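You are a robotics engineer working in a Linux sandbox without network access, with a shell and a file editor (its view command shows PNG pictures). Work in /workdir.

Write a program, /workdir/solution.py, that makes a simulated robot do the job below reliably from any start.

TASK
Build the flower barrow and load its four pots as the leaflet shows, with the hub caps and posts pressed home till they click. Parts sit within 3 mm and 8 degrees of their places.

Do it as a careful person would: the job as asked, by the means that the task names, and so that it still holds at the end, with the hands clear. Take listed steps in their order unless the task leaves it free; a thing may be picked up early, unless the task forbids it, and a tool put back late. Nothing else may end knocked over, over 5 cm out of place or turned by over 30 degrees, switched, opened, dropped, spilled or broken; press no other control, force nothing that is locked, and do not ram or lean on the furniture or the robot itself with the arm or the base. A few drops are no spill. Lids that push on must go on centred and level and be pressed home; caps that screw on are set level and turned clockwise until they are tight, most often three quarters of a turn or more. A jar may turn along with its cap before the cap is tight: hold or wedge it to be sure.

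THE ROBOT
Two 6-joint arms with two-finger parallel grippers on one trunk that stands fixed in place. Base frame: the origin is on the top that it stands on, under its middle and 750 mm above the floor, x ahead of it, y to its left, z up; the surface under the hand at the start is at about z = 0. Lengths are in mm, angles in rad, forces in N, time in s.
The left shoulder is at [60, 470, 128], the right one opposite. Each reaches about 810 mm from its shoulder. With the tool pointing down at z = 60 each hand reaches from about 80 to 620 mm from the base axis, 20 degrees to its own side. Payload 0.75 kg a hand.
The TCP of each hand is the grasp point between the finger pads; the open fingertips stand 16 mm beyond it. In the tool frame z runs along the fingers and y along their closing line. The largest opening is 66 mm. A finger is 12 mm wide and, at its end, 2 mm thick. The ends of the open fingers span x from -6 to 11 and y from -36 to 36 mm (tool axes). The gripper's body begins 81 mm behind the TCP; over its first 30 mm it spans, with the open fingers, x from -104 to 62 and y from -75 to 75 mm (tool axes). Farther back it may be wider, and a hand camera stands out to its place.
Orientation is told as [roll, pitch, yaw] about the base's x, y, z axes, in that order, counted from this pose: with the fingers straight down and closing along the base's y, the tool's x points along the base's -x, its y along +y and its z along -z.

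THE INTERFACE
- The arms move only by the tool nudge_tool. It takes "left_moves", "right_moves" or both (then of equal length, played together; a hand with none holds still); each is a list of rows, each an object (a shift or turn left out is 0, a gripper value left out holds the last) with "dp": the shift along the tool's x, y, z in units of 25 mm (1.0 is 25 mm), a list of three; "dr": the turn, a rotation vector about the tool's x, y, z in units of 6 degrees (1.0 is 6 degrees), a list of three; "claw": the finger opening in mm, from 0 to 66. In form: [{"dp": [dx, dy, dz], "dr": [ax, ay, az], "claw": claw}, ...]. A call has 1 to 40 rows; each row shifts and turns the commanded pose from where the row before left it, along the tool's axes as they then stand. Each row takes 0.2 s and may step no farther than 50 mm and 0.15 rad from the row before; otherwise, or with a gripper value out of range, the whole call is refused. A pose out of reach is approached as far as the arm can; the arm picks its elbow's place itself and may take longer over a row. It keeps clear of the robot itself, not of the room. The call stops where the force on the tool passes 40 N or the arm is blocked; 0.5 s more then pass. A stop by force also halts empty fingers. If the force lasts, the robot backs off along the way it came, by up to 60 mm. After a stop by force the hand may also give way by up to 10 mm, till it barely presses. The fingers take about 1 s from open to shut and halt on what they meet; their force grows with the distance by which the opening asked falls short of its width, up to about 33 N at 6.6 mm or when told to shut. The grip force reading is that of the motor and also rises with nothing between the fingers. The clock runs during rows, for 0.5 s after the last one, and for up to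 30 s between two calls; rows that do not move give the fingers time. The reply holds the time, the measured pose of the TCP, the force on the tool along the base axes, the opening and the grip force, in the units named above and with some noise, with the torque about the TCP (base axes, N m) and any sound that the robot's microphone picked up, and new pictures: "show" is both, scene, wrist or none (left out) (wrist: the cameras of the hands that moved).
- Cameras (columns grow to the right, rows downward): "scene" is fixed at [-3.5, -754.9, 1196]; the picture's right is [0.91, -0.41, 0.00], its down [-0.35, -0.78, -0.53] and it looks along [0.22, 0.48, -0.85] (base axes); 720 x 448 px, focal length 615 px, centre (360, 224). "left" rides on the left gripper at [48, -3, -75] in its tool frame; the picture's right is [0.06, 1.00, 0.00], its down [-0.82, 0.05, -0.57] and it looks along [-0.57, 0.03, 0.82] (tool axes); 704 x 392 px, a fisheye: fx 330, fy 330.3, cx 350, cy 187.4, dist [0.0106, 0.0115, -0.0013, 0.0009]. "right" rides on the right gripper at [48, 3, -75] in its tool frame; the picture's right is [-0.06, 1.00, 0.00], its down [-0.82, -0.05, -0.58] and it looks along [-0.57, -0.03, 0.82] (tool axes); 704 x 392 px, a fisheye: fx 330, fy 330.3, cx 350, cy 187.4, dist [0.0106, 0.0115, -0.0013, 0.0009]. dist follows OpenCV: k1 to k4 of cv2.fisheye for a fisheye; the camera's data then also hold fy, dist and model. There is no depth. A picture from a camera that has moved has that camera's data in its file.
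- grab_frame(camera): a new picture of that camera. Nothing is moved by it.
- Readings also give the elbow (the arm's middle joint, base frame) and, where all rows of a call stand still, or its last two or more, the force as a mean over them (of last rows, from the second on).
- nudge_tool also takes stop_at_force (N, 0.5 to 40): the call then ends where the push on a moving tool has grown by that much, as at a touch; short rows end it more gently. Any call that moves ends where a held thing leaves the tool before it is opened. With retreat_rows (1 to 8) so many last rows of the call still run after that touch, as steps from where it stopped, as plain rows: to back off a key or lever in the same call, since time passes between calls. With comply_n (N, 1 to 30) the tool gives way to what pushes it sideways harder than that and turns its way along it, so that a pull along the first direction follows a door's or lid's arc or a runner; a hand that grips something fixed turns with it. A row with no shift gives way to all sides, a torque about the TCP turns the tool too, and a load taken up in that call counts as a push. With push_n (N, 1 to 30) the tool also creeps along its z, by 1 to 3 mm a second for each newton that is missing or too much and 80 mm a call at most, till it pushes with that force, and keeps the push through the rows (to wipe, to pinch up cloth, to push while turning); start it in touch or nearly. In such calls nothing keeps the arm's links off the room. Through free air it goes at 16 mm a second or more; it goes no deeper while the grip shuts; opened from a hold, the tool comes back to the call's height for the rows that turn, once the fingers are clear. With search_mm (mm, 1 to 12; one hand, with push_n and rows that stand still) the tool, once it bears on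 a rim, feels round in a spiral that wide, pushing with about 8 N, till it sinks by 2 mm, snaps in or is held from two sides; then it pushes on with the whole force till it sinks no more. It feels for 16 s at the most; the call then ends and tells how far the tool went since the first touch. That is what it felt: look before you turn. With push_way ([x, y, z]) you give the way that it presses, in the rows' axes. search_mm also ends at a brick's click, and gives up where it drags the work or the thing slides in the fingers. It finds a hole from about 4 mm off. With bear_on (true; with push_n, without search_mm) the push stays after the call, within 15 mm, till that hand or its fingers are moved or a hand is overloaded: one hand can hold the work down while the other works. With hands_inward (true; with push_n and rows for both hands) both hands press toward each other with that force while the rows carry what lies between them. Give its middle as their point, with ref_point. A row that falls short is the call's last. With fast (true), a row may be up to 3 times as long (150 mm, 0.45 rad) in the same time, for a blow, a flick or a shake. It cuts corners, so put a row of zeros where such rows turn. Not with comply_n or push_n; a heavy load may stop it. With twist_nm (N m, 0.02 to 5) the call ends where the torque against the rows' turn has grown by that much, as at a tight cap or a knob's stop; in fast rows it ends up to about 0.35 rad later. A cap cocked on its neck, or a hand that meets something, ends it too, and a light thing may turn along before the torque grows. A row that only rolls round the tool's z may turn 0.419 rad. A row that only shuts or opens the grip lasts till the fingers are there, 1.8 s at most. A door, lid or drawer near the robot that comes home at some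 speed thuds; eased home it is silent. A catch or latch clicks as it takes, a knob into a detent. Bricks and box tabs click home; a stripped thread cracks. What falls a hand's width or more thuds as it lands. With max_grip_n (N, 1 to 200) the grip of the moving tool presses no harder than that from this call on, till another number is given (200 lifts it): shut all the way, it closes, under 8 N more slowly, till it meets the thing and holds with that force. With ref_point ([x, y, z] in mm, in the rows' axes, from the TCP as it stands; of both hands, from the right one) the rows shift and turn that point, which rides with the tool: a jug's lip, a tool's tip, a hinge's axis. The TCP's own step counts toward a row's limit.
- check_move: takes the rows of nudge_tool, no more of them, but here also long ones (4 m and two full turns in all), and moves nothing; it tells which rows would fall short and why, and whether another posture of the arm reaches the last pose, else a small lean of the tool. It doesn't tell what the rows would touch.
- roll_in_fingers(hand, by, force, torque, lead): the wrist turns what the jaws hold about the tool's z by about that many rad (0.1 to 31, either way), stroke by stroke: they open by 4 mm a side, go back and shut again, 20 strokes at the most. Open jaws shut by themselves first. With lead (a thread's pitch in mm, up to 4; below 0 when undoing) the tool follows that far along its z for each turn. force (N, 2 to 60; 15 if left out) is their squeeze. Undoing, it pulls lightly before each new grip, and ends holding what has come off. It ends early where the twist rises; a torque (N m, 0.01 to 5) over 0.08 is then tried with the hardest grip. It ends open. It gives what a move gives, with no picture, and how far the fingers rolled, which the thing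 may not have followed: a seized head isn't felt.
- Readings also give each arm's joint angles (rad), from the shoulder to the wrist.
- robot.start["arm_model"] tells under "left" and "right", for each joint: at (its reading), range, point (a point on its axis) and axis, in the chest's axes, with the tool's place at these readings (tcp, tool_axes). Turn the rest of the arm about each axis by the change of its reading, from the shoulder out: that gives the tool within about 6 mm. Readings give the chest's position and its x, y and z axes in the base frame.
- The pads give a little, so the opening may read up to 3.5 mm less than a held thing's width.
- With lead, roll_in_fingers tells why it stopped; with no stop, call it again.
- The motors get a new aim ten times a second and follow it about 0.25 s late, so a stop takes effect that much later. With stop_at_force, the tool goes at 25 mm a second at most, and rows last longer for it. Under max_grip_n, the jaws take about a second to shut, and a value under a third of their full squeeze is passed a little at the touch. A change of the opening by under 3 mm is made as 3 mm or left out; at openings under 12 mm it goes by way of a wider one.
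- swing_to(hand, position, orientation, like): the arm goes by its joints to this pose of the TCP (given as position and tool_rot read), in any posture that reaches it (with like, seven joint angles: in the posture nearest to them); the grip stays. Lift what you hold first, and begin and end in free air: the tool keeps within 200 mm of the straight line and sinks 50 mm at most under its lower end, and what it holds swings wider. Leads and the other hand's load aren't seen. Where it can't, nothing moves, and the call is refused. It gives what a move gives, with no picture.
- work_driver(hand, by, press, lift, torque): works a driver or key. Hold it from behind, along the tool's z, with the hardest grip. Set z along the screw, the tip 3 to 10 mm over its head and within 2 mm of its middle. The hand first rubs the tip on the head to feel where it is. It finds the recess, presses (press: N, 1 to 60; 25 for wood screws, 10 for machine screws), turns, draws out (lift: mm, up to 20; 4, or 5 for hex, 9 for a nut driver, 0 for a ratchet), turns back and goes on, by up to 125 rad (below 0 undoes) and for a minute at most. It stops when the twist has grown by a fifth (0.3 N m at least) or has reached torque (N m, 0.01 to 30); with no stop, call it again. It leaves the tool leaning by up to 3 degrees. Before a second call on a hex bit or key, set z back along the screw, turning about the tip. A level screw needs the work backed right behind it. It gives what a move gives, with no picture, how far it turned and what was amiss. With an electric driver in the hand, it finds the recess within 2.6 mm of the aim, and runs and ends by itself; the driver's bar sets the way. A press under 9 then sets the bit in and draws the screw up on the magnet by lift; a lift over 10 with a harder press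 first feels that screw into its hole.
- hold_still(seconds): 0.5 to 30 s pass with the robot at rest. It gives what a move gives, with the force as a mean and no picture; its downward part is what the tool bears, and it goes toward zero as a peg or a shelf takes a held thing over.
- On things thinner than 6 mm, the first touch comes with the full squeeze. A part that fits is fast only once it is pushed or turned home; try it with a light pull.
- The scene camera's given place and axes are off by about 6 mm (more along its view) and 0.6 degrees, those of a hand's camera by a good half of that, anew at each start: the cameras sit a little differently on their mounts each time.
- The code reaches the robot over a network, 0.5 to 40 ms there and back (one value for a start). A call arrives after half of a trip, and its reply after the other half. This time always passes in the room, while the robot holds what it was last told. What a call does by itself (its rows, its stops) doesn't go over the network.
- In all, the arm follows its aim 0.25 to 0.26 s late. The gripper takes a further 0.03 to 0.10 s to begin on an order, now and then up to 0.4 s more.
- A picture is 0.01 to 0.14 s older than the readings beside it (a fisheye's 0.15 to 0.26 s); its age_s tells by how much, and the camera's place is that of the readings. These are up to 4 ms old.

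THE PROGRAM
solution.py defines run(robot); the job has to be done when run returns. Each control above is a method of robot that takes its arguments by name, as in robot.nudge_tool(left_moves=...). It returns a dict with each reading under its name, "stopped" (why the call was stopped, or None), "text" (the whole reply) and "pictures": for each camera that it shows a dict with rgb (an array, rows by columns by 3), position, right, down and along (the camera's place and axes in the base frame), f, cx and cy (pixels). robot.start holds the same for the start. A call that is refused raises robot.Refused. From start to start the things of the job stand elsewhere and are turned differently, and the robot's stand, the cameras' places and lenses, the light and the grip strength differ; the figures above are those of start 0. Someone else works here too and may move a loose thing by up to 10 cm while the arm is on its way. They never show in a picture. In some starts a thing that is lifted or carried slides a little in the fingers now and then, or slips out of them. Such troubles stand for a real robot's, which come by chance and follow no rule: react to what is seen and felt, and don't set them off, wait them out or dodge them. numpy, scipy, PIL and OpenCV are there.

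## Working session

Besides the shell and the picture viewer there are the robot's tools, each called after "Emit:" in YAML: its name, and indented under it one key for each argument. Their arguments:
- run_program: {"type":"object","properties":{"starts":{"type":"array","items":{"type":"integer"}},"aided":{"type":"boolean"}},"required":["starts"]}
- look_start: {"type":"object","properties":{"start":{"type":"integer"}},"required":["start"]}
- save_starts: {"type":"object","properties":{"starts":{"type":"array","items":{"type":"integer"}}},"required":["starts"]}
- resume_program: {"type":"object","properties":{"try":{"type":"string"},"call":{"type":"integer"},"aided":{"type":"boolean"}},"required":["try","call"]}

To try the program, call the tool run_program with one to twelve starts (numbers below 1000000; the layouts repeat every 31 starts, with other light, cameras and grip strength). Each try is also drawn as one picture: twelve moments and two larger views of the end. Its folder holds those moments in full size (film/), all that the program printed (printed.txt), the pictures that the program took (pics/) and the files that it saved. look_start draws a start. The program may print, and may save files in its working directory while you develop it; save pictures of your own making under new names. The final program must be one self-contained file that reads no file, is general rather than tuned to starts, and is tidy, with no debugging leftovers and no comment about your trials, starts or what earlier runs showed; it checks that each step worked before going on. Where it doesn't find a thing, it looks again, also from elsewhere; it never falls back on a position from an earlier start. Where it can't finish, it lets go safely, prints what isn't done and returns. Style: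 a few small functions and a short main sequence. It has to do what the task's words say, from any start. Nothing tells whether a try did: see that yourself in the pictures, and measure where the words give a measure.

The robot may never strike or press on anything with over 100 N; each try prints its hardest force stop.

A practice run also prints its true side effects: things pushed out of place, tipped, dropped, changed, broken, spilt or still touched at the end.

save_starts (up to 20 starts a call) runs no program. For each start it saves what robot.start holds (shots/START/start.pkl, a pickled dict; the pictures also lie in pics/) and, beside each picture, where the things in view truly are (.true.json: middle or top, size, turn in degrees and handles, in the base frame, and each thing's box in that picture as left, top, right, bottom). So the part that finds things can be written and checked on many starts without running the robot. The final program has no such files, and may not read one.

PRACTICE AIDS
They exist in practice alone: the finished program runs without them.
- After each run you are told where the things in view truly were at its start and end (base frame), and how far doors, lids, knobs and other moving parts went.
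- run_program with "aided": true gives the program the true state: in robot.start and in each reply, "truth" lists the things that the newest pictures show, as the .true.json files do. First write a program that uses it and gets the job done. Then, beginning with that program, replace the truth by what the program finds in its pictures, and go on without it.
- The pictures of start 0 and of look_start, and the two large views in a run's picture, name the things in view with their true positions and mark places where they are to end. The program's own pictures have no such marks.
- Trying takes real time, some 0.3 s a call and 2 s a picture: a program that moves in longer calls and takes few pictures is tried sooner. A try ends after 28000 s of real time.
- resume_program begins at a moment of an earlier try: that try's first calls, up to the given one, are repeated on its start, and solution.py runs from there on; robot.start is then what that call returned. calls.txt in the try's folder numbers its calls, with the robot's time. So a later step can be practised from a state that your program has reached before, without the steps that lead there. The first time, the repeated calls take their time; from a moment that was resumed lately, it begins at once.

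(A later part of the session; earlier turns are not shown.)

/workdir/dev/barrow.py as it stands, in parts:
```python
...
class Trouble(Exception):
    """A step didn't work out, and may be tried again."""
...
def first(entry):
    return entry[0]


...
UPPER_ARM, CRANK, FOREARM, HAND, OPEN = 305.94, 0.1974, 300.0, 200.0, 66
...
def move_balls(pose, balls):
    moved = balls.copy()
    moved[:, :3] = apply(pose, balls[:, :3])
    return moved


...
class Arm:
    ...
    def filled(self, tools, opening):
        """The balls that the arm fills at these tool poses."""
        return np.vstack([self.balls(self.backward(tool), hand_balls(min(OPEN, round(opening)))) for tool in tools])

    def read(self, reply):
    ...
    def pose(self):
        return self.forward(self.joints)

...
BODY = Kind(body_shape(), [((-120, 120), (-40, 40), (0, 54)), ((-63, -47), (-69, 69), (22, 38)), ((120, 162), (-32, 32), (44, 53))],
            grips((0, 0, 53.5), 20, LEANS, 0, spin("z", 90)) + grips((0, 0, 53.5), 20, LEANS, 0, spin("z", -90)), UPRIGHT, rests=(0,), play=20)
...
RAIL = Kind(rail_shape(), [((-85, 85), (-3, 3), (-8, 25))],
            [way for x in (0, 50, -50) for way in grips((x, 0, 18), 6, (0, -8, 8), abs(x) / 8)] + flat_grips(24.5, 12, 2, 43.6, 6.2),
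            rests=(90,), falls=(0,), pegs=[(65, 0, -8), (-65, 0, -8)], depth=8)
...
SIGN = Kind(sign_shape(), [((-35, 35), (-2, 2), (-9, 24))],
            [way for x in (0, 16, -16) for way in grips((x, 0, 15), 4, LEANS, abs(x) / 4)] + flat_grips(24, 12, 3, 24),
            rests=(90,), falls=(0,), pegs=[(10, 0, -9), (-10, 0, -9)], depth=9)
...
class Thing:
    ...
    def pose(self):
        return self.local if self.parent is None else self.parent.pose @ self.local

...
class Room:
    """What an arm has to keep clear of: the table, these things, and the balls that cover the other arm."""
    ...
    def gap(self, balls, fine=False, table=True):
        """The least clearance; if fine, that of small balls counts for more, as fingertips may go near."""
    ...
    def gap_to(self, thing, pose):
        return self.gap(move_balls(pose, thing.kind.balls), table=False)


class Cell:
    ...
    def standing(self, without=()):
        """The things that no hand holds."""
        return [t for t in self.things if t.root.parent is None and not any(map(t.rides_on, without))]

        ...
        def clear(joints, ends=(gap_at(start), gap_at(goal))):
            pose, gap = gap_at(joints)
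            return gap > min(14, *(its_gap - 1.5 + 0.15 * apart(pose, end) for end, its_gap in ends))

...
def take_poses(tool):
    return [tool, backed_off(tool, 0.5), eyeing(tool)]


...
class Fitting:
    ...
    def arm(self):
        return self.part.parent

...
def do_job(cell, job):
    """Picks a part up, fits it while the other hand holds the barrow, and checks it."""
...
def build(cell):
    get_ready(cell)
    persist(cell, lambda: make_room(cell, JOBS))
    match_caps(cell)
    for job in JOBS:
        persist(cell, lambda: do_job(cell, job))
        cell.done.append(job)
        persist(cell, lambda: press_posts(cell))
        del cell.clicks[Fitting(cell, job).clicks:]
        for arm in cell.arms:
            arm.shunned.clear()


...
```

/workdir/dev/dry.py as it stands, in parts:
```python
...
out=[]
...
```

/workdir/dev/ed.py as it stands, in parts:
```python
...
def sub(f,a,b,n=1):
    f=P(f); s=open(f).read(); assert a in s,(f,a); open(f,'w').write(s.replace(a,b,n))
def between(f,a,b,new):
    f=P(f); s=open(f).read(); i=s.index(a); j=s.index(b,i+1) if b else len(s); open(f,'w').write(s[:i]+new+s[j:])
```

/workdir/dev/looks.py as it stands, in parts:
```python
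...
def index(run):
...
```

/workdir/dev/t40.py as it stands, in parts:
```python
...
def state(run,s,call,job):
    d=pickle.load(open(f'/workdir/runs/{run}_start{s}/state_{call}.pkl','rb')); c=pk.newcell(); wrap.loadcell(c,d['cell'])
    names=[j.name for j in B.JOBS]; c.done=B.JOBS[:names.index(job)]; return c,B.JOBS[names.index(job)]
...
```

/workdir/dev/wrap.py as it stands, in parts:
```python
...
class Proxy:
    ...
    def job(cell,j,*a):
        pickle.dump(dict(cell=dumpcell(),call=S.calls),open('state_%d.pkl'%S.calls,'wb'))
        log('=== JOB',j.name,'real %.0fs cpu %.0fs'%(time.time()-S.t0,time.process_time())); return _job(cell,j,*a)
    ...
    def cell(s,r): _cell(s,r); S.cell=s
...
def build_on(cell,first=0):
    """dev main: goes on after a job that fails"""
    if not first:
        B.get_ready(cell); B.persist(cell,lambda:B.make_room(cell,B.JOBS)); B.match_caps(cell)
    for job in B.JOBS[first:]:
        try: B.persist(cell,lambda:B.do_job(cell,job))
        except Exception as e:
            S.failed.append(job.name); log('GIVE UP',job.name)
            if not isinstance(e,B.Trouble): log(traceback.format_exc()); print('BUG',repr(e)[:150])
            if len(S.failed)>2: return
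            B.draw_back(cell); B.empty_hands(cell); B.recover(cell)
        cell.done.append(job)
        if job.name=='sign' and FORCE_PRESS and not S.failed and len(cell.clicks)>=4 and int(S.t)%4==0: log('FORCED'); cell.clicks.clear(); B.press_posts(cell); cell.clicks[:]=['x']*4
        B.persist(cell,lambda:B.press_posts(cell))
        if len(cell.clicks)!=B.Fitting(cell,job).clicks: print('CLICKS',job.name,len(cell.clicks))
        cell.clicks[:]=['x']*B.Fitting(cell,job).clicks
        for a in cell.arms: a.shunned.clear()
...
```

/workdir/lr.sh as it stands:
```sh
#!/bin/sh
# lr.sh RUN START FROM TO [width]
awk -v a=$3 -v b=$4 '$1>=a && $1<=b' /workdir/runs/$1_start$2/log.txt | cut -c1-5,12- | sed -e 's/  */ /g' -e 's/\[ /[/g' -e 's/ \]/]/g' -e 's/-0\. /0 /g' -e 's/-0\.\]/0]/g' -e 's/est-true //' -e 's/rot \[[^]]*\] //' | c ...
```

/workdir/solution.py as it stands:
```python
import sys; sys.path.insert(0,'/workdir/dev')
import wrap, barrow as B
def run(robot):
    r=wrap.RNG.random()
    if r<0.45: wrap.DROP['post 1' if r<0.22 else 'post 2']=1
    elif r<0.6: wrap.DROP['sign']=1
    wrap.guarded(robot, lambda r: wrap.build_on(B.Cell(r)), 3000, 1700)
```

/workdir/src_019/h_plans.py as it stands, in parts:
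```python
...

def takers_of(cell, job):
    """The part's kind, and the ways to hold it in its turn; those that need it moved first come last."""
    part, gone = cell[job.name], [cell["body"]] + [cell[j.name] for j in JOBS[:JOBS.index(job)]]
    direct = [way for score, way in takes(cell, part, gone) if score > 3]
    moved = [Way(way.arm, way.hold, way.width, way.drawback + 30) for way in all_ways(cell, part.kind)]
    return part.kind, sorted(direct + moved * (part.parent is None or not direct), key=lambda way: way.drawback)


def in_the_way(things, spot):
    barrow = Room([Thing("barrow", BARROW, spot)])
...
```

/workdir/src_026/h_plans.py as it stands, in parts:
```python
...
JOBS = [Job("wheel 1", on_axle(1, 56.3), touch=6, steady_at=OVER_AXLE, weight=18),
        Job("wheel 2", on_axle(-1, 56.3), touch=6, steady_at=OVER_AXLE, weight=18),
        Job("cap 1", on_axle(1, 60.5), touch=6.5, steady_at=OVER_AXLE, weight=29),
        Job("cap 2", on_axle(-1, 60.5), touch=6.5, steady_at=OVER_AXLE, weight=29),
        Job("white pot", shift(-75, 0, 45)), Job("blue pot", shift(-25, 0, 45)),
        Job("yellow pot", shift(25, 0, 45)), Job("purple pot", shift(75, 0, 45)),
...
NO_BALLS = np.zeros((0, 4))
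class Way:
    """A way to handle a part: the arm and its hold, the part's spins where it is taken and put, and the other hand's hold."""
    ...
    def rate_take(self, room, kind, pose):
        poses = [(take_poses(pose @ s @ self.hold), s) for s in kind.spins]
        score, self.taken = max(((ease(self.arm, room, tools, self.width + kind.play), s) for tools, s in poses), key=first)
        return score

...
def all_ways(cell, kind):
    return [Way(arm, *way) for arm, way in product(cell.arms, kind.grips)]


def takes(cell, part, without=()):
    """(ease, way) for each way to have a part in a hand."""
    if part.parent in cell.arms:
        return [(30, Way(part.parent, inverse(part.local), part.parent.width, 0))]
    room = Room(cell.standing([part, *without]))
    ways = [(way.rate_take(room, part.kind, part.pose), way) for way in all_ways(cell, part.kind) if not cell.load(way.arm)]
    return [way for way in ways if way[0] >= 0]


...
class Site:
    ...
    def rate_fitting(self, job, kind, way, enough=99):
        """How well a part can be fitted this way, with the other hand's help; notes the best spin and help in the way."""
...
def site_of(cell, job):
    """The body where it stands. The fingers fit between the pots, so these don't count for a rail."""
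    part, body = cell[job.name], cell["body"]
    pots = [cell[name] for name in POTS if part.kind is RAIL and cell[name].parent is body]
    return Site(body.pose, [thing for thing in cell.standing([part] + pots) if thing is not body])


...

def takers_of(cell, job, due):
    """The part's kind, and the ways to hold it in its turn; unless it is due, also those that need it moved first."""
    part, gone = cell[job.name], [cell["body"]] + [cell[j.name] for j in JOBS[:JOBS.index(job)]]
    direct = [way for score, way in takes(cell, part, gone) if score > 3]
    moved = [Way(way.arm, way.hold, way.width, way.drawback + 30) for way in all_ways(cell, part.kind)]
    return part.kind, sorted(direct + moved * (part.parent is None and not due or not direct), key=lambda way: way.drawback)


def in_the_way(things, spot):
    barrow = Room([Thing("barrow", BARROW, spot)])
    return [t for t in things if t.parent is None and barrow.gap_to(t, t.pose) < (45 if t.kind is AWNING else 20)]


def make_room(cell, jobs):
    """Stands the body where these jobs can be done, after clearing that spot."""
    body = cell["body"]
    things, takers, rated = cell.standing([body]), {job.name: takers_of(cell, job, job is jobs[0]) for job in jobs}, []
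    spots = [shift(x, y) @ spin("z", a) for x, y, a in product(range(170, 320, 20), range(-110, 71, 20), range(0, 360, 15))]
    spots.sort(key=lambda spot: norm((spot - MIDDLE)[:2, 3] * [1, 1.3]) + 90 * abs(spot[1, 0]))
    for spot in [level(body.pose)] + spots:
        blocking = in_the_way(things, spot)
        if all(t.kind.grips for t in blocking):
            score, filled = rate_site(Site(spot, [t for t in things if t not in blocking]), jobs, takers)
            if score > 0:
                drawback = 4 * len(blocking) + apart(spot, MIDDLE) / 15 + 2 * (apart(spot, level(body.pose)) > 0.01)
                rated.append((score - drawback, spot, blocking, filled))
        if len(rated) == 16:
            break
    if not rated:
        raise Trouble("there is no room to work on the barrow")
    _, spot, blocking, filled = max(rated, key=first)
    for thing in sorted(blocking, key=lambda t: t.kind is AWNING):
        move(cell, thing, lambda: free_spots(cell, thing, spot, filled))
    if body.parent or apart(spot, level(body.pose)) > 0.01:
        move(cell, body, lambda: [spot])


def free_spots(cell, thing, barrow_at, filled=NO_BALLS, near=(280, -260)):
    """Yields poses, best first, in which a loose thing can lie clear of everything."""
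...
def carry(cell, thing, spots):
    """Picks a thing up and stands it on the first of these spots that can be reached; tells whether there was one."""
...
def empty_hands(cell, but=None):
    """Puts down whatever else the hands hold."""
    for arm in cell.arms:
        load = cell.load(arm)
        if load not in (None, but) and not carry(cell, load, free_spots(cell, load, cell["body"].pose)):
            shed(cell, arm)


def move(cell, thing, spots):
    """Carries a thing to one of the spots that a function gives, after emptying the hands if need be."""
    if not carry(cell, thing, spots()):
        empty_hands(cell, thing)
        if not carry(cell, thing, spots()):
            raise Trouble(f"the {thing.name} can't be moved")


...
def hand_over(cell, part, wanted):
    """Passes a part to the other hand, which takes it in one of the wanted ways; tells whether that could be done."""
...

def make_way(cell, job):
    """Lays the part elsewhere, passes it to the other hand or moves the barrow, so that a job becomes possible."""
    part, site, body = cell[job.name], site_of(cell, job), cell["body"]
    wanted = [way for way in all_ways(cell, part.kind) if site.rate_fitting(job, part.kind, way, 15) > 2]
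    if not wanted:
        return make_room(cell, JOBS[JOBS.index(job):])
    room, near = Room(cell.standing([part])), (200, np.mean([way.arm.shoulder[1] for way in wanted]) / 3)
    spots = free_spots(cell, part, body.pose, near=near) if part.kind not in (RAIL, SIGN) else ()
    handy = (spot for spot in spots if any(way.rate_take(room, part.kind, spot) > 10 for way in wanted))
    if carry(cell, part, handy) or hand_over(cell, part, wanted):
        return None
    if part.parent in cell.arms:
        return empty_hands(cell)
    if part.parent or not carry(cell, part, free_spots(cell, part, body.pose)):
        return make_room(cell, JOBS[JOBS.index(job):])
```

```bash
cd /workdir; for a in "121 268 286" "124 222 239" "128 226 243" "122 262 276"; do set -- $a; echo "== $a"; ./lr.sh 027 $1 $2 $3 170 | grep -v -E "relax|claw|look_at|LOOK" | head -44; done
```

```text
== 121 268 286
 268 move l 1 to [304.6 75.2 30.6] err [-0.1 2.1 -2.7] F [1.5 -0.5 1.4] w 16.9 
 269 move l 5 to [303.6 70.8 29.4] err [-0.4 1.9 -0.5] F [0.9 7.3 -4.1] w 16.9 push [-1.6 -6.3 0.]
 269 offsets [0.8 -1.7 7.8] mateF [-0.8 -1.5 30.7]
 270 move l 6 to [303.5 70.8 27.] err [0.8 0.9 1.6] F [2.9 2.6 -2.2] w 16.9 push [-1.5 -6.3 0.]
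 270 offsets [-0.5 -2. 7.] mateF [-0.3 -2.2 29.6]
 271 move l 6 to [303.6 70.8 29.4] err [-0.6 -1.7 2.4] F [0.3 2.4 3.1] w 16.9 push [-1.5 -6.3 0.]
 271 offsets [0.2 1.2 4.2] mateF [-0.5 -0.3 28.9]
 272 PUSH l 7 moved [-0.2 -2.9 0.1] F [-0.1 7.3 4.9]
 272 offsets [-0.3 1.2 1.3] mateF [-0.7 -3.3 30.8]
 272 look
 273 sight_load cap 2 q 0.88 n 44 moved [0. -1.4 0.2 2.1 0.1 0] [[1.1 -0.6 0.9] yaw 2.5 tilt 92.5/92]
 273 search body q 0.95 n 173 moved [0.1 0. -0.2 0. 0 -0.3] [[1.1 -0.6 0.4] yaw -0.2 tilt 0.2/0]
 273 -> look None offsets [0 0.1 1.8]
 273 -> peck True offsets [0 0.1 1.8]
 273 push_home False
 274 PUSH l 18 moved [0.2 -1.4 0] F [4.3 19.1 4.6]
 274 offsets [-0.6 0 0.5] mateF [-2.2 -3.8 32.3]
 274 look
 275 sight_load cap 2 q 0.86 n 44 moved [0 0.2 0.1 0.2 0.1 0] [[1.1 -0.9 0.2] yaw 1.4 tilt 91.4/91]
 275 search body q 0.92 n 173 moved [-0.2 0.9 0. 0. 0 -0.1] [[1.2 -0.5 0.4] yaw -0.4 tilt 0.2/0]
 275 -> look None offsets [-0.1 0.2 1.6]
 275 -> push_home None offsets [-0.1 0.2 1.6]
 276 withdraw left 23.9
 278 move l 4 to [304.5 72.6 54.7] err [-0.5 0.6 0.3] F [0.1 -0.7 -2.5] w 24.0 
 279 move l 4 to [307. 85.5 91.1] err [-0.4 2.4 1.6] F [0.8 0.6 -2.6] w 24.0 
 281 withdraw right 0
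 283 move r 5 to [285.2 3.6 85.] err [0.1 1. -2.3] F [0. -1.1 -2.3] w 0.0 
 284 move r 4 to [284.9 3.3 122.7] err [1.1 1.8 -0.6] F [0.1 0.3 -2.] w 0.0 
 284 home left
 285 search body q 0.90 n 325 moved [-0.2 -0.5 -0.7 -0.2 0.1 0.2] [[1.4 -0.3 -0.4] yaw -0.2 tilt 0.1/0]
 285 search cap 2 q 0.79 n 57 moved [-0.2 0.4 0.5 0.7 -1.1 0] [[1.5 -0.7 0.] yaw 1.4 tilt 91.8/91]
 285 -> home False offsets [0 0.5 2.3]
 285 TROUBLE the cap 2 isn't home
 285 recover
== 124 222 239
 222 move l 1 to [224.7 91.4 28.6] err [0.1 -0.6 0.3] F [-1.9 2.6 0.8] w 17.0 
 223 move l 5 to [222.3 87.5 27.4] err [-0.4 -0.7 1.3] F [1.3 2.2 -4.7] w 17.0 push [-3.3 -5.6 0.]
 223 offsets [0. -0.1 5.2] mateF [-1.9 -3.9 33.1]
 224 move l 6 to [222.4 87.5 29.7] err [-1.3 -2.1 -1.4] F [-0.8 1.5 0.3] w 17.0 push [-3.3 -5.6 0.]
 224 offsets [0 0.2 3.6] mateF [-2.3 -1.9 30.]
 225 PUSH l 7 moved [-0.4 -1.3 -0.3] F [2.6 13.8 2.2]
 225 offsets [0.3 0.6 2.2] mateF [-2.5 -6.3 29.3]
 225 look
 226 sight_load cap 1 q 0.79 n 44 moved [0 0. 0.1 -0.2 0.3 0.1] [[3.5 -1.1 0.3] yaw -0.1 tilt 90.4/90]
 226 search body q 0.92 n 166 moved [0. 0.6 0 -0.1 0. 0.] [[4.6 -1.1 1.6] yaw 0.2 tilt 0.5/0]
 226 -> look None offsets [0.3 0.5 1.6]
 226 -> peck True offsets [0.3 0.5 1.6]
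 226 push_home False
 227 !! None heard: snap
 227 PUSH l 18 moved [-2. -2.8 -0.7] F [12.3 14. 2.5]
 227 offsets [0.1 1.3 -1.9] mateF [-2.8 -8.2 31.5]
 227 look
 228 sight_load cap 1 q 0.78 n 39 moved [-0.1 -0.8 2.3 -2.3 -0.1 -0.1] [[4.3 -1. 0.2] yaw -1.1 tilt 91.8/91]
 228 search body q 0.91 n 171 moved [0 -0.6 0 -0.1 0 0.1] [[4.3 -1.5 1.6] yaw 0.3 tilt 0.6/0]
 228 -> look None offsets [0. 0.3 0.9]
 228 -> push_home None offsets [0. 0.3 0.9]
 229 !! None heard: pop
 229 withdraw left 24.0
 231 move l 4 to [222.7 88.6 50.5] err [-1.2 0.4 -0.5] F [-0.4 -0.3 -2.4] w 24.0 
 232 move l 4 to [227.9 99.7 86.2] err [-0.6 0.2 0.4] F [-0.5 -0.6 -2.2] w 24.0 
 234 withdraw right 0
 236 move r 5 to [187.7 24.7 84.8] err [-1. -0.8 -1.2] F [-0.3 -0.1 -2.5] w 0.0 
 237 move r 4 to [186.5 22.9 123.6] err [-0.4 -1. -0.8] F [-0.3 -0.5 -2.7] w 0.0 
 237 home left
 238 search body q 0.90 n 271 moved [0 0. -0.2 0.1 0 0.] [[4.2 -1.5 1.4] yaw 0.3 tilt 0.5/0]
 238 search cap 1 q 0.84 n 53 moved [0.2 -0.6 0.1 -0.8 0. 0] [[3.9 -1.1 0.9] yaw 0.9 tilt 92.3/91]
 238 -> home False offsets [0.1 -0.6 2.]
 238 TROUBLE the cap 1 isn't home
 238 recover
== 128 226 243
 226 sight_load cap 2 q 0.81 n 59 moved [0.4 0.6 0. 0.1 -0.2 0.] [[-4.7 0.3 1.2] yaw -4.6 tilt 89.9/88]
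 226 search body q 0.82 n 56 moved [-0.2 -0.9 0.4 0. 0. 0.] [[-4.3 0.8 0.3] yaw -0.3 tilt 0.4/0]
 226 -> look None offsets [0.1 0.4 11.4]
 227 move r 5 to [177.7 -81.4 26.9] err [0.3 0.9 1.2] F [-0.9 -3. -5.3] w 17.3 push [0. 6.5 0]
 227 offsets [0.3 0.1 5.1] mateF [-0.9 7.3 28.6]
 228 move r 6 to [177.3 -81.4 24.8] err [1.1 3.2 2.8] F [-1.9 -3. 3.2] w 17.0 push [0. 6.5 0]
 228 offsets [0.7 -0.3 2.8] mateF [-1.3 5.5 33.1]
 229 PUSH r 7 moved [-0.2 1.2 -0.4] F [-2. -8.1 4.7]
 229 offsets [0.5 -0.8 1.6] mateF [-0.8 5.2 32.2]
 229 look
 230 sight_load cap 2 q 0.76 n 51 moved [0.3 0.5 0.4 1.2 -0.7 0.] [[-3.9 0.8 0.3] yaw -0.8 tilt 91.6/90]
 230 search body q 0.72 n 65 moved [0.3 -0.2 -0.3 0.1 0.1 0.2] [[-4. 0.7 -0.1] yaw -0.1 tilt 0.4/0]
 230 -> look None offsets [0.3 0.1 1.6]
 230 -> peck True offsets [0.3 0.1 1.6]
 230 push_home False
 231 PUSH r 18 moved [-0.2 3.2 -0.5] F [-3.3 -19. 2.9]
 231 offsets [0. -0.7 -1.7] mateF [-1.2 9.7 30.2]
 231 look
 232 sight_load cap 2 q 0.86 n 60 moved [0.6 1. 3. 1.5 -0.2 -0.3] [[-3.7 0.1 0.5] yaw 0.3 tilt 91.8/90]
 232 search body q 0.66 n 71 moved [0.1 0.4 -0.2 0.1 0.1 0.1] [[-3.8 1.1 -0.2] yaw -0.0 tilt 0.5/0]
 232 -> look None offsets [0.3 0.4 1.5]
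 232 -> push_home None offsets [0.3 0.4 1.5]
 233 withdraw right 24.0
 235 move r 4 to [185.1 -81.8 48.2] err [0.4 -0.2 -1.] F [0.1 -1.3 -2.1] w 24.0 
 236 move r 4 to [194.6 -94.6 80.9] err [-0.2 0.1 -0.6] F [-0.6 -0.8 -2.6] w 24.0 
 238 withdraw left 0
 240 move l 5 to [185.6 -7.5 84.6] err [-0.4 1.1 -4.9] F [0.5 1. -2.1] w 0.0 
 241 move l 4 to [184.8 -5.7 119.7] err [-0.2 -0.6 -3.7] F [-0.3 1.7 -2.2] w 0.0 
 241 home right
 242 search body q 0.80 n 138 moved [0.1 -0.9 -0.3 -0.4 0. 0] [[-3.7 0.3 -0.6] yaw -0.1 tilt 0.6/0]
 242 search cap 2 q 0.78 n 54 moved [-0.3 -0.6 0.4 3.7 -0.6 0.] [[-4. -0.1 -0.5] yaw 0.9 tilt 95.4/91]
 242 -> home False offsets [-0.1 -0.1 2.1]
 242 TROUBLE the cap 2 isn't home
 242 recover
== 122 262 276
 262 move l 1 to [227.2 123.4 26.6] err [1.5 -4.3 2.5] F [-1.4 2.3 -0.3] w 16.8 
 263 move l 1 to [228.9 120.9 26.6] err [-0.3 -0.9 0.4] F [0.4 1.3 0.6] w 16.8 
 263 look
 264 sight_load cap 2 q 0.86 n 63 moved [-0.2 -0.7 -0.1 -0.4 0.1 0] [[6.2 -1.2 -2.] yaw 0.1 tilt 89.7/90]
 264 search body q 0.63 n 46 moved [-0.1 0.1 -0.1 0. 0 -0.1] [[3. -6.3 -2.] yaw 0.1 tilt 0.2/0]
 264 search body q 0.81 n 68 moved [-5.6 -0.8 1. 0. 0. 0.1] [[7.1 -2.5 -1.] yaw 0.1 tilt 0.3/0]
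 264 -> look None offsets [6.3 -1.2 11.3]
 265 move l 1 to [234.2 123.1 28.] err [-0.8 3.1 -4.2] F [-0.6 -2. -1.2] w 16.8 
 266 move l 1 to [234.2 123.1 28.] err [0.3 -0.3 -1.5] F [-0.3 -0.6 -3.4] w 16.8 
 267 move l 1 to [234.2 123.1 28.] err [-0.1 2.9 -1.9] F [1.8 -2.6 -2.3] w 16.8 
 268 move l 1 to [234.2 123.1 28.] err [0.2 0.4 -0.1] F [-0.2 0.4 -2.2] w 16.8 
 269 move l 5 to [236.7 119.4 26.8] err [-1.4 1.4 2.7] F [-6.7 10.9 -2.1] w 16.8 push [3.7 -5.3 0.]
 269 offsets [0.3 1.5 8.] mateF [-0.5 -6.7 29.]
 270 move l 6 to [236.9 119.6 24.7] err [-0.6 -0.3 5.3] F [-8.4 15.9 9.1] w 16.8 push [3.7 -5.3 0.]
 270 offsets [0.3 2.1 6.1] mateF [-1.4 -7.3 29.6]
 271 move l 6 to [236.7 119.4 26.8] err [-0.1 -0.5 3.5] F [-7.1 10.2 2.7] w 16.8 push [3.7 -5.3 0.]
 271 offsets [0.3 2.4 5.7] mateF [-0.5 -7.1 30.1]
 272 PUSH l 7 moved [0.2 0. -0.1] F [-3.4 7.6 1.]
 272 offsets [0.1 2.3 5.6] mateF [-0.5 -6.5 29.7]
 272 look
 273 sight_load cap 2 q 0.72 n 48 moved [-0.3 -1.5 1.4 -12.2 3.2 0.] [[6.6 -1.5 -1.5] yaw -10.2 tilt 78.6/79]
 273 search body q 0.92 n 109 moved [-0.8 0. 0. 0 0 -0.2] [[6.8 -2. -1.] yaw -0.1 tilt 0.2/0]
 273 -> look None offsets [1. 0.8 7.1]
 273 back_out
 275 move l 2 to [233. 124.3 30.1] err [-0.1 1.5 -2.5] F [1. -2.8 -0.5] w 16.8 
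 275 -> back_out None offsets [0.2 -1.8 15.]
 275 -> peck False offsets [0.2 -1.8 15.]
 275 peck
 275 TROUBLE the left hand would meet the table
 275 back_out
```

```bash
cd /workdir; for d in runs/02[0-7]_start*; do awk -v d=$d '/=== JOB/{job=$5" "$6} /make_room/{if(job!="")print d, $1, job} ' $d/log.txt | uniq -f2 | head -3; done | head -30; echo; for d in runs/02[2-7]_start*; do awk -v d=$d '/=== JOB/{job=$5" "$6} /TROUBLE the body isn/{print d, $1, job} ' $d/log.txt | head -3; done | head -40; ./lr.sh 027 130 470 490 170 | grep -v -E "relax|claw|look_at|LOOK|move " | head -30
```

```text
runs/022_start15 718 rail 1
runs/023_start15 581 cap 1
runs/023_start24 228 cap 1
runs/023_start24 368 cap 2
runs/023_start9 176 cap 1
runs/024_start12 316 wheel 1
runs/024_start24 358 cap 2
runs/024_start24 613 rail 2
runs/024_start3 388 cap 2
runs/024_start6 1052 rail 1
runs/025_start100 294 cap 2
runs/025_start100 883 post 1
runs/025_start100 1160 awning real
runs/025_start101 629 rail 2
runs/025_start102 655 rail 1
runs/025_start102 1005 post 2
runs/025_start102 1290 awning real
runs/025_start103 454 rail 2
runs/025_start103 689 post 1
runs/025_start103 914 awning real
runs/025_start104 270 cap 2
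runs/025_start105 302 cap 2
runs/025_start107 224 cap 1
runs/025_start107 344 cap 2
runs/025_start107 693 rail 1
runs/026_start108 323 post 1
runs/026_start108 766 awning real
runs/026_start109 150 cap 1
runs/026_start110 255 cap 1
runs/026_start111 299 post 1

runs/022_start1 532 awning real
runs/022_start1 561 awning real
runs/022_start1 575 awning real
runs/022_start13 467 rail 2
runs/022_start13 577 awning real
runs/022_start13 589 awning real
runs/022_start17 597 awning real
runs/022_start17 609 awning real
runs/022_start17 621 awning real
runs/022_start18 538 awning real
runs/022_start18 550 awning real
runs/022_start18 564 awning real
runs/022_start2 462 rail 2
runs/022_start2 531 rail 2
runs/022_start2 739 awning real
runs/022_start22 485 rail 2
runs/022_start22 598 awning real
runs/022_start22 612 awning real
runs/022_start5 684 post 1
runs/022_start5 704 post 1
runs/022_start5 727 post 1
runs/022_start7 387 rail 2
runs/022_start7 513 rail 2
runs/022_start7 619 awning real
runs/022_start9 427 rail 2
runs/022_start9 543 awning real
runs/022_start9 555 awning real
runs/023_start15 884 post 1
runs/023_start24 357 cap 2
runs/023_start9 87 wheel 1
runs/023_start9 625 post 1
runs/023_start9 648 post 1
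runs/024_start3 181 wheel 2
runs/024_start3 215 wheel 2
runs/025_start100 1163 awning real
runs/025_start102 1294 awning real
runs/025_start102 1356 awning real
runs/025_start102 1415 awning real
runs/026_start108 769 awning real
runs/026_start108 814 awning real
 470 look
 471 sight_load rail 2 q 0.64 n 78 moved [0 0.4 0. 1.3 0 0.1] [[-3. 1.8 0.8] yaw 0.7 tilt 1.5/1]
 471 search body q 0.60 n 83 moved [-0.3 -0.2 0.1 0.1 0 -0.3] [[-3.9 1.7 1.] yaw -0.8 tilt 0.3/0]
 471 search body q 0.59 n 82 moved [0. 0 0.1 0. 0. 0] [[-3.9 1.7 1.1] yaw -0.8 tilt 0.4/0]
 471 -> look None offsets [-0.4 2.1 12.3] [-0.3 0.8 12.1]
 474 offsets [-1.5 -0.2 1.] [-1.5 0.7 2.2] mateF [1.9 0.1 0.3]
 474 look
 475 sight_load rail 2 q 0.55 n 65 moved [0. -0.1 0 0.3 0 -0.2] [[-3.3 1.6 -1.9] yaw 0.7 tilt 1.1/3]
 475 search body q 0.55 n 77 moved [-0.3 -0.4 0.1 0 0 0.] [[-4.4 0.6 1.2] yaw -0.8 tilt 0.4/0]
 475 search body q 0.55 n 77 moved [0. 0 0.1 0 0 0.] [[-4.4 0.5 1.3] yaw -0.8 tilt 0.3/0]
 475 -> look None offsets [-1.1 0.2 0.8] [-1.1 1.3 2.]
 475 -> peck True offsets [-1.1 0.2 0.8] [-1.1 1.3 2.]
 475 push_home False
 476 PUSH l 4 moved [0 1.1 -0.1] F [0.3 -0.2 5.3]
 476 offsets [-1.9 1.1 0.1] [-1.9 2.2 1.9] mateF [0.1 1.7 -0.3]
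 476 look
 477 sight_load rail 2 q 0.57 n 69 moved [0. 0. 0 0 0 0.] [[-3.3 2.7 -2.4] yaw 0.7 tilt 1.3/3]
 477 search body q 0.50 n 72 moved [0 1. 0.5 0 0. 0.4] [[-3.8 1.4 1.8] yaw -0.5 tilt 0.3/0]
 477 search body q 0.49 n 68 moved [-0.1 0. 0.1 0 0 0] [[-3.8 1.4 1.9] yaw -0.5 tilt 0.3/0]
 477 TROUBLE the body isn't where it was
 477 back_out
 479 -> back_out None offsets [-2.2 0.3 12.8] [-2.1 2.1 14.4]
 479 recover
 487 sight_load rail 2 q 0.64 n 75 moved [1.7 0.2 3.3 0 -2.4 0.3] [[-6.8 2.3 1.3] yaw 0.6 tilt 2.3/3]
 487 survey body
 489 find body
 489 search body q 0.66 n 368 moved [1.3 -1.6 0 0 0. 0.5] [[-3.5 -1.5 1.8] yaw 0.0 tilt 0.3/0]
 489 detect body q 0.69 [230.8 -6.9 0] on [[-3. -0.9 0] yaw 0.0 tilt 0.0/0]
```

```bash
cd /workdir; sed -n 1,75p src/b_shapes.py | cut -c1-150 | grep -n -A32 "def body_shape" | head -50; grep -n -A24 "def body_shape" src/b_shapes.py | cut -c1-160
```

```text
100:def body_shape():
101-    s = Shape(3)
102-    s.box((-120, 120), (-40, 40), (43, 54), GREEN)
103-    s.box((-64, -46), (-40, 40), (0, 43), GREEN)
104-    for k in SIDES:
105-        for x, y, radius in ((108, 0, 3.7), (65, 32, 2.8), (65, -32, 2.8), (25, 0, 15), (75, 0, 15)):
106-            s.ring((k * x, y, 53.8), Z, radius)
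107-        s.tube((-55, 40 * k, 30), (-55, 52 * k, 30), 8, rims=(0, 1))
108-        s.tube((-55, 52 * k, 30), (-55, 68 * k, 30), 3, rims=(0, 1))
109-        s.tube((95, 30 * k, 0), (95, 30 * k, 43), 6, GREEN, rims=(1, 0))
110-        s.tube((120, 28 * k, 48.5), (162, 28 * k, 48.5), 3.7, rims=(0, 1))
111-    return s
112-
113-
114-def block_shape():
115-    s = Shape(4)
116-    s.box((-85, 85), (-100, 100), (0, 20), TAN)
117-    return s
118-
119-
120-def wheel_shape():
121-    s = Shape(2.5)
122-    s.tube(-4 * Z, 4 * Z, 29, PINK)
123-    for k, radius in product(SIDES, (25.9, 23.6, 3.7)):
124-        s.ring(4 * k * Z, Z, radius)
```

```bash
cd /workdir; cp -r src src_027; cd dev; cat > e1.py <<'E'
from ed import *
sub('h_plans','''    room = Room(cell.standing([part, *without]))
    ways = [(way.rate_take''','''    room = Room([thing for thing in cell.standing(without) if thing is not part])
    ways = [(way.rate_take''')
between('h_plans','def takers_of(','def in_the_way(','''def takers_of(cell, job):
    """The part's kind, and the ways to hold it in its turn, also those that need it moved first."""
    part, gone = cell[job.name], [cell["body"]] + [cell[j.name] for j in JOBS[:JOBS.index(job)]]
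    direct = [way for score, way in takes(cell, part, gone) if score > 3]
    moved = [Way(way.arm, way.hold, way.width, way.drawback + 30) for way in all_ways(cell, part.kind)]
    return part.kind, sorted(direct + moved * (part.parent is None or not direct), key=lambda way: way.drawback)


''')
sub('h_plans','''def make_room(cell, jobs):
    """Stands the body where these jobs can be done, after clearing that spot."""
    body = cell["body"]
    things, takers, rated = cell.standing([body]), {job.name: takers_of(cell, job, job is jobs[0]) for job in jobs}, []''','''def make_room(cell, needed=NO_BALLS):
    """Stands the body where the jobs that are left can be done, clear of the needed balls, after clearing that spot."""
    body, jobs = cell["body"], JOBS[len(cell.done):]
    things, takers, rated = cell.standing([body]), {job.name: takers_of(cell, job) for job in jobs}, []''')
sub('h_plans','''        if all(t.kind.grips for t in blocking):
''','''        if all(t.kind.grips for t in blocking) and Room([], needed).gap(move_balls(spot, BODY.balls), table=False) > 0:
''')
between('h_plans','def make_way(','ZZZ','') if False else None
s=open('/workdir/src/h_plans.py').read()
i=s.index('def make_way(')
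s=s[:i]+'''def set_free(cell, part):
    """Moves the thing that keeps the hands from a part."""
    body, loose = cell["body"], [thing for thing in cell.standing([part]) if thing.parent is None and thing.kind.grips]
    for thing in sorted(loose, key=lambda thing: Room([thing]).gap_to(part, part.pose))[:3]:
        for _, way in sorted(takes(cell, part, [thing]), key=first)[-1:]:
            needed = way.arm.filled(take_poses(part.pose @ way.taken @ way.hold), OPEN)
            needed = np.vstack([needed, move_balls(part.pose, part.kind.balls) + [0, 0, 0, 40]])
            return make_room(cell, needed) if thing is body else move(cell, thing, lambda: free_spots(cell, thing, body.pose, needed))
    raise Trouble(f"no hand can get at the {part.name}")


def make_way(cell, job):
    """Lays the part elsewhere, passes it to the other hand or moves other things, so that a job becomes possible."""
    part, site, body = cell[job.name], site_of(cell, job), cell["body"]
    if not takes(cell, part):
        return set_free(cell, part)
    wanted = [way for way in all_ways(cell, part.kind) if site.rate_fitting(job, part.kind, way, 15) > 2]
    if not wanted:
        return make_room(cell)
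    room, near = Room(cell.standing([part])), (200, np.mean([way.arm.shoulder[1] for way in wanted]) / 3)
    spots = free_spots(cell, part, body.pose, near=near) if part.kind not in (RAIL, SIGN) else ()
    handy = (spot for spot in spots if any(way.rate_take(room, part.kind, spot) > 10 for way in wanted))
    if carry(cell, part, handy) or hand_over(cell, part, wanted):
        return None
    if part.parent in cell.arms:
        return empty_hands(cell)
    if part.parent or not carry(cell, part, free_spots(cell, part, body.pose)):
        return make_room(cell)


'''
open('/workdir/src/h_plans.py','w').write(s)
sub('i_main','make_room(cell, JOBS)','make_room(cell)')
E
python e1.py; sed -i 's/B.make_room(cell,B.JOBS)/B.make_room(cell)/' wrap.py dry.py dry2.py; grep -n "make_room\|takers_of" *.py | grep -v "^barrow\|^e[0-9]\|^t40" | cut -c1-140 | head; cd ..; sh build.sh; cat dev/dry2.py | head -70 | cut -c1-220
```

```text
d2.py:5:takers={j.name:B.takers_of(cell,j) for j in B.JOBS}
dry.py:47:        cell=setup(s); B.make_room(cell); B.match_caps(cell); t1=time.time()-t
dry2.py:11:    cell=dry.setup(s); cell.ready=True; B.make_room(cell); B.match_caps(cell); rng=np.random.default_rng(s); res=[]
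wrap.py:187:TRACED='press_posts calibrate_joints take_hold withdraw make_room make_way carry set_down touch press_till_click survey recover 
wrap.py:192:        B.get_ready(cell); B.persist(cell,lambda:B.make_room(cell)); B.match_caps(cell)
"""planning dry run of recoveries: a part lies in a given rest at a random spot"""
import dry,sys,time,numpy as np,barrow as B,traceback,copy,pickle
from barrow import shift,spin,OVER,FLAT
CASES={'cap 1':[shift(z=16)@OVER,shift(z=9)@FLAT],'wheel 2':[shift(z=4)],'blue pot':[B.POTS['blue pot'].rests[1]],'rail 1':B.RAIL.rests,'post 1':B.POST.rests,'awning':B.AWNING.rests[1:],'sign':B.SIGN.rests}
only=sys.argv[2].split(',') if sys.argv[2]!='all' else None
_h=B.hand_over
def ho(*a):
    r=_h(*a); dry.out.append('HO%d'%r); return r
B.hand_over=ho
for s in map(int,sys.argv[1].split(',')):
    cell=dry.setup(s); cell.ready=True; B.make_room(cell); B.match_caps(cell); rng=np.random.default_rng(s); res=[]
    for j in B.JOBS:
        for rest in CASES.get(j.name,[]) if not only or j.name in only else []:
          for rep in range(int(sys.argv[3])):
            keep=[(t.local,t.parent,list(t.homes)) for t in cell.things],[(a.raw,a.width,a.claw) for a in cell.arms]
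            part=cell[j.name]; room=B.Room(cell.standing([part]))
            for _ in range(500):
                P=shift(rng.uniform(130,420),rng.uniform(-380,380))@spin('z',rng.uniform(0,360))@rest
                if room.gap_to(part,P)>5: break
            part.local,part.parent=P,None; dry.out.clear(); t=time.time(); r=''
            for a in cell.arms: a.width=66
            for k in range(2):
                try: B.do_job(cell,j); r+='ok'; break
                except B.Trouble as e: site=B.site_of(cell,j); r+='F(takes %d wanted %d)'%(len(B.takes(cell,part)),sum(site.rate_fitting(j,part.kind,w,15)>2 for w in B.all_ways(cell,part.kind))); break
            if 'F' in r or time.time()-t>8: res.append('%s@(%d,%d,g%d):%s%s/%d/%.0fs'%(j.name.split()[0],*P[:2,3],room.gap_to(part,P) if 0 else min(99,room.gap_to(part,P)),r,''.join(o for o in dry.out if o[:2]=='HO'),sum
            for t,(l,p,h) in zip(cell.things,keep[0]): t.local,t.parent,t.homes=l,p,h
            for a,(r,w,c) in zip(cell.arms,keep[1]): a.raw,a.width,a.claw=r,w,c
        B.do_job(cell,j); cell.done.append(j)
    print(s,' '.join(res),flush=True)
```

```bash
cd /workdir; sed -i 's/gap(move_balls(spot, BODY.balls), table=False) > 0/gap_to(Thing("barrow", BARROW), spot) > 0/' src/h_plans.py; sh build.sh; cd dev; sed -n 1,60p dry.py | cut -c1-200; cat > t41.py <<'E'
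import dry,sys,time,numpy as np,barrow as B,t40
c,job=t40.state('027',120,239,'cap 1')
for k in range(4):
    t=time.time(); dry.out.clear()
    try: B.do_job(c,job); print('ok',dry.out,time.time()-t); break
    except B.Trouble as e: print(e,dry.out,c['body'].pose[:3,3],c['cap 1'].pose[:3,2:].T,time.time()-t)
E
timeout 300 python t41.py 2>&1 | tail -12 | cut -c1-400
```

```text
import os; os.environ['OMP_NUM_THREADS']='1'; os.environ['OPENBLAS_NUM_THREADS']='1'
import sys,time,pickle,numpy as np,traceback
import barrow as B, world, pk
class R: pass
def follow(s,path,**k):
    s.raw=path[-1].copy(); s.calls+=1; s.rows+=len(path)
def set_claw(s,w,**k): s.claw=w; s.width=w or s.expect
B.Arm.follow=follow; B.Arm.set_claw=set_claw; B.Arm.look=lambda s:s.view; B.Arm.calls=0; B.Arm.rows=0; B.Arm.expect=0; B.Arm.relax=lambda s:None
B.Arm.push=lambda *a,**k:None
class F: good=True; quality=1; hidden=False
for n in ('sight','sight_load'): setattr(B,n,lambda *a,**k:F)
class G:
    good=True
    def __init__(s,cell,view,t,*a): s.pose=t.pose
B.search=G; B.sight_rail=lambda *a:True
B.Fitting.clicked=True
def peck(s):
    for out in (11,7.5,4.5,-s.kind.depth): s.arm.slide(s.tool(s.kind.depth+out))
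    return True
B.Fitting.peck=peck
_p=B.take_hold
def pick(cell,arm,part,hold,width):
    arm.expect=width; out.append(arm.name[0].upper()+':'+part.name.replace(' ','')); _p(cell,arm,part,hold,width); arm.expect=0
B.take_hold=pick
_s=B.set_down
def sd(cell,arm,t,spot): out.append('->(%d,%d,%d)'%(*spot[:2,3],np.degrees(B.heading(spot)))); _s(cell,arm,t,spot)
B.set_down=sd
_st=B.touch
def st(cell,arm,hold): p=B.apply(hold,B.PINCH); out.append('[%d,%d/%d]'%(round(p[0]),round(p[1]),round(np.degrees(np.arccos(-hold[2,2]))))); _st(cell,arm,hold)
_fit=B.Fitting.let_go
def lg(s):
    if s.job.steady_at:
        w=lambda a:B.apply(a.pose,(0,0,-200))[1]; out.append('[dy %d]'%(w(s.cell.left)-w(s.cell.right)))
    _fit(s)
B.Fitting.let_go=lg
B.touch=st; B.Arm.press=lambda *a:None
def setup(s):
    r=R(); r.start=pickle.load(open(f'/workdir/shots/{s}/start.pkl','rb')); cell=B.Cell(r); world.populate(cell,s)
    for a in cell.arms: a.view=B.View(r.start['pictures'][a.name],np.eye(4),B.Shape()); cell.park(a)
    return cell
out=[]
def short(out): return ' '.join(o for i,o in enumerate(out) if o[0]=='-' or o[0]=='[' and o[1:3]!='10' or (i+1<len(out) and out[i+1][0]=='-') or o[0]=='L' and o[2:5] not in('whe','rai','pos','sig') or
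if __name__=='__main__':
  for s in ([int(a) for a in sys.argv[1:]] or range(31)):
    out=[]; t=time.time(); t1=0
    try:
        cell=setup(s); B.make_room(cell); B.match_caps(cell); t1=time.time()-t
        for j in B.JOBS: B.do_job(cell,j)
        B.press_posts(cell)
        res='OK'
    except B.Trouble as e: res='FAIL '+str(e)+' @'+'>'.join(f.name for f in traceback.extract_tb(e.__traceback__)[1:])
    print(s,'%.0f/%.0fs'%(t1,time.time()-t),res,short(out),flush=True)
there is no way to fit the cap 1 ['L:body', '->(190,-30,135)'] [186.6 -23.8   0. ] [[ -0.4   0.6  -0.7]
 [246.   98.5  14.6]] 11.975330114364624
ok ['R:cap1', '->(239,-259,45)', 'R:cap1', '[-50,0/20]', '[dy 166]'] 2.4935100078582764
```

```bash
cd /workdir/dev; (timeout 200 python dry.py 0 5 | cut -c1-300) & (timeout 200 python dry.py 13 24 | cut -c1-300); wait; cp barrow.py ../solution.py; cd ..; head -30 solution.py; python -c "import ast;ast.parse(open('solution.py').read())"; grep -n "open(\|pickle\|truth" solution.py | head
```

```text
13 9/15s OK L:body ->(210,10,-14) [0,0/38] [dy 182] [0,0/38] [dy -4] R:cap1 ->(220,160,0) L:cap1 [-50,0/0] [dy 183] [-50,0/0] [dy 168] [dy 74] [-60,0/20] [88,0/20] [-60,0/20] [88,0/20] [-60,0/20] [88,0/20]
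24 9/14s OK R:bluepot ->(495,-290,0) R:body ->(230,10,165) R:wheel1 [0,0/38] [dy 103] [0,0/38] [dy 105] [-50,0/0] [dy 216] L:cap2 [-50,0/0] [dy 215] [dy 71] [-60,0/20] [88,0/20] [-60,0/20] [88,0/20] [-60,0/20] [88,0/20]
0 9/15s OK L:body ->(230,-10,-30) [-50,0/0] [dy 114] [0,0/38] [dy 46] R:cap1 ->(270,135,0) L:cap1 [-50,0/0] [dy 171] [-50,0/0] [dy 170] [dy 143] [-60,0/20] [88,0/20] [-60,0/20] [88,0/20] [-60,0/20] [88,0/20]
5 9/15s OK R:bluepot ->(420,-290,0) R:cap1 ->(195,-340,0) R:body ->(190,-50,-30) [0,0/38] [dy 144] R:wheel2 [0,0/38] [dy 57] R:cap1 ->(170,160,0) L:cap1 [-50,0/0] [dy 171] [-50,0/0] [dy 159] [dy 143] R:sign [-60,0/20] [88,0/0] [-60,0/20] [88,0/0] [-60,0/20] [88,0/0]
"""Builds the flower barrow and loads its pots.

Every part has a model of its edges. A hand's camera fits these models to find
the parts, to see how one lies in the fingers and to check that it is seated.
Lengths are in mm; poses are 4 x 4 matrices.
"""
from contextlib import suppress
from copy import copy
from functools import cache
from itertools import islice, product
from math import acos, atan2, cos, hypot, pi, radians, sin
from operator import attrgetter

import cv2
import numpy as np
from scipy.optimize import least_squares
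from scipy.spatial import ConvexHull
from scipy.spatial.distance import cdist


class Trouble(Exception):
    """A step didn't work out, and may be tried again."""


class NoWay(Trouble):
    """An arm can't get past what is round it."""


def first(entry):
    return entry[0]
```

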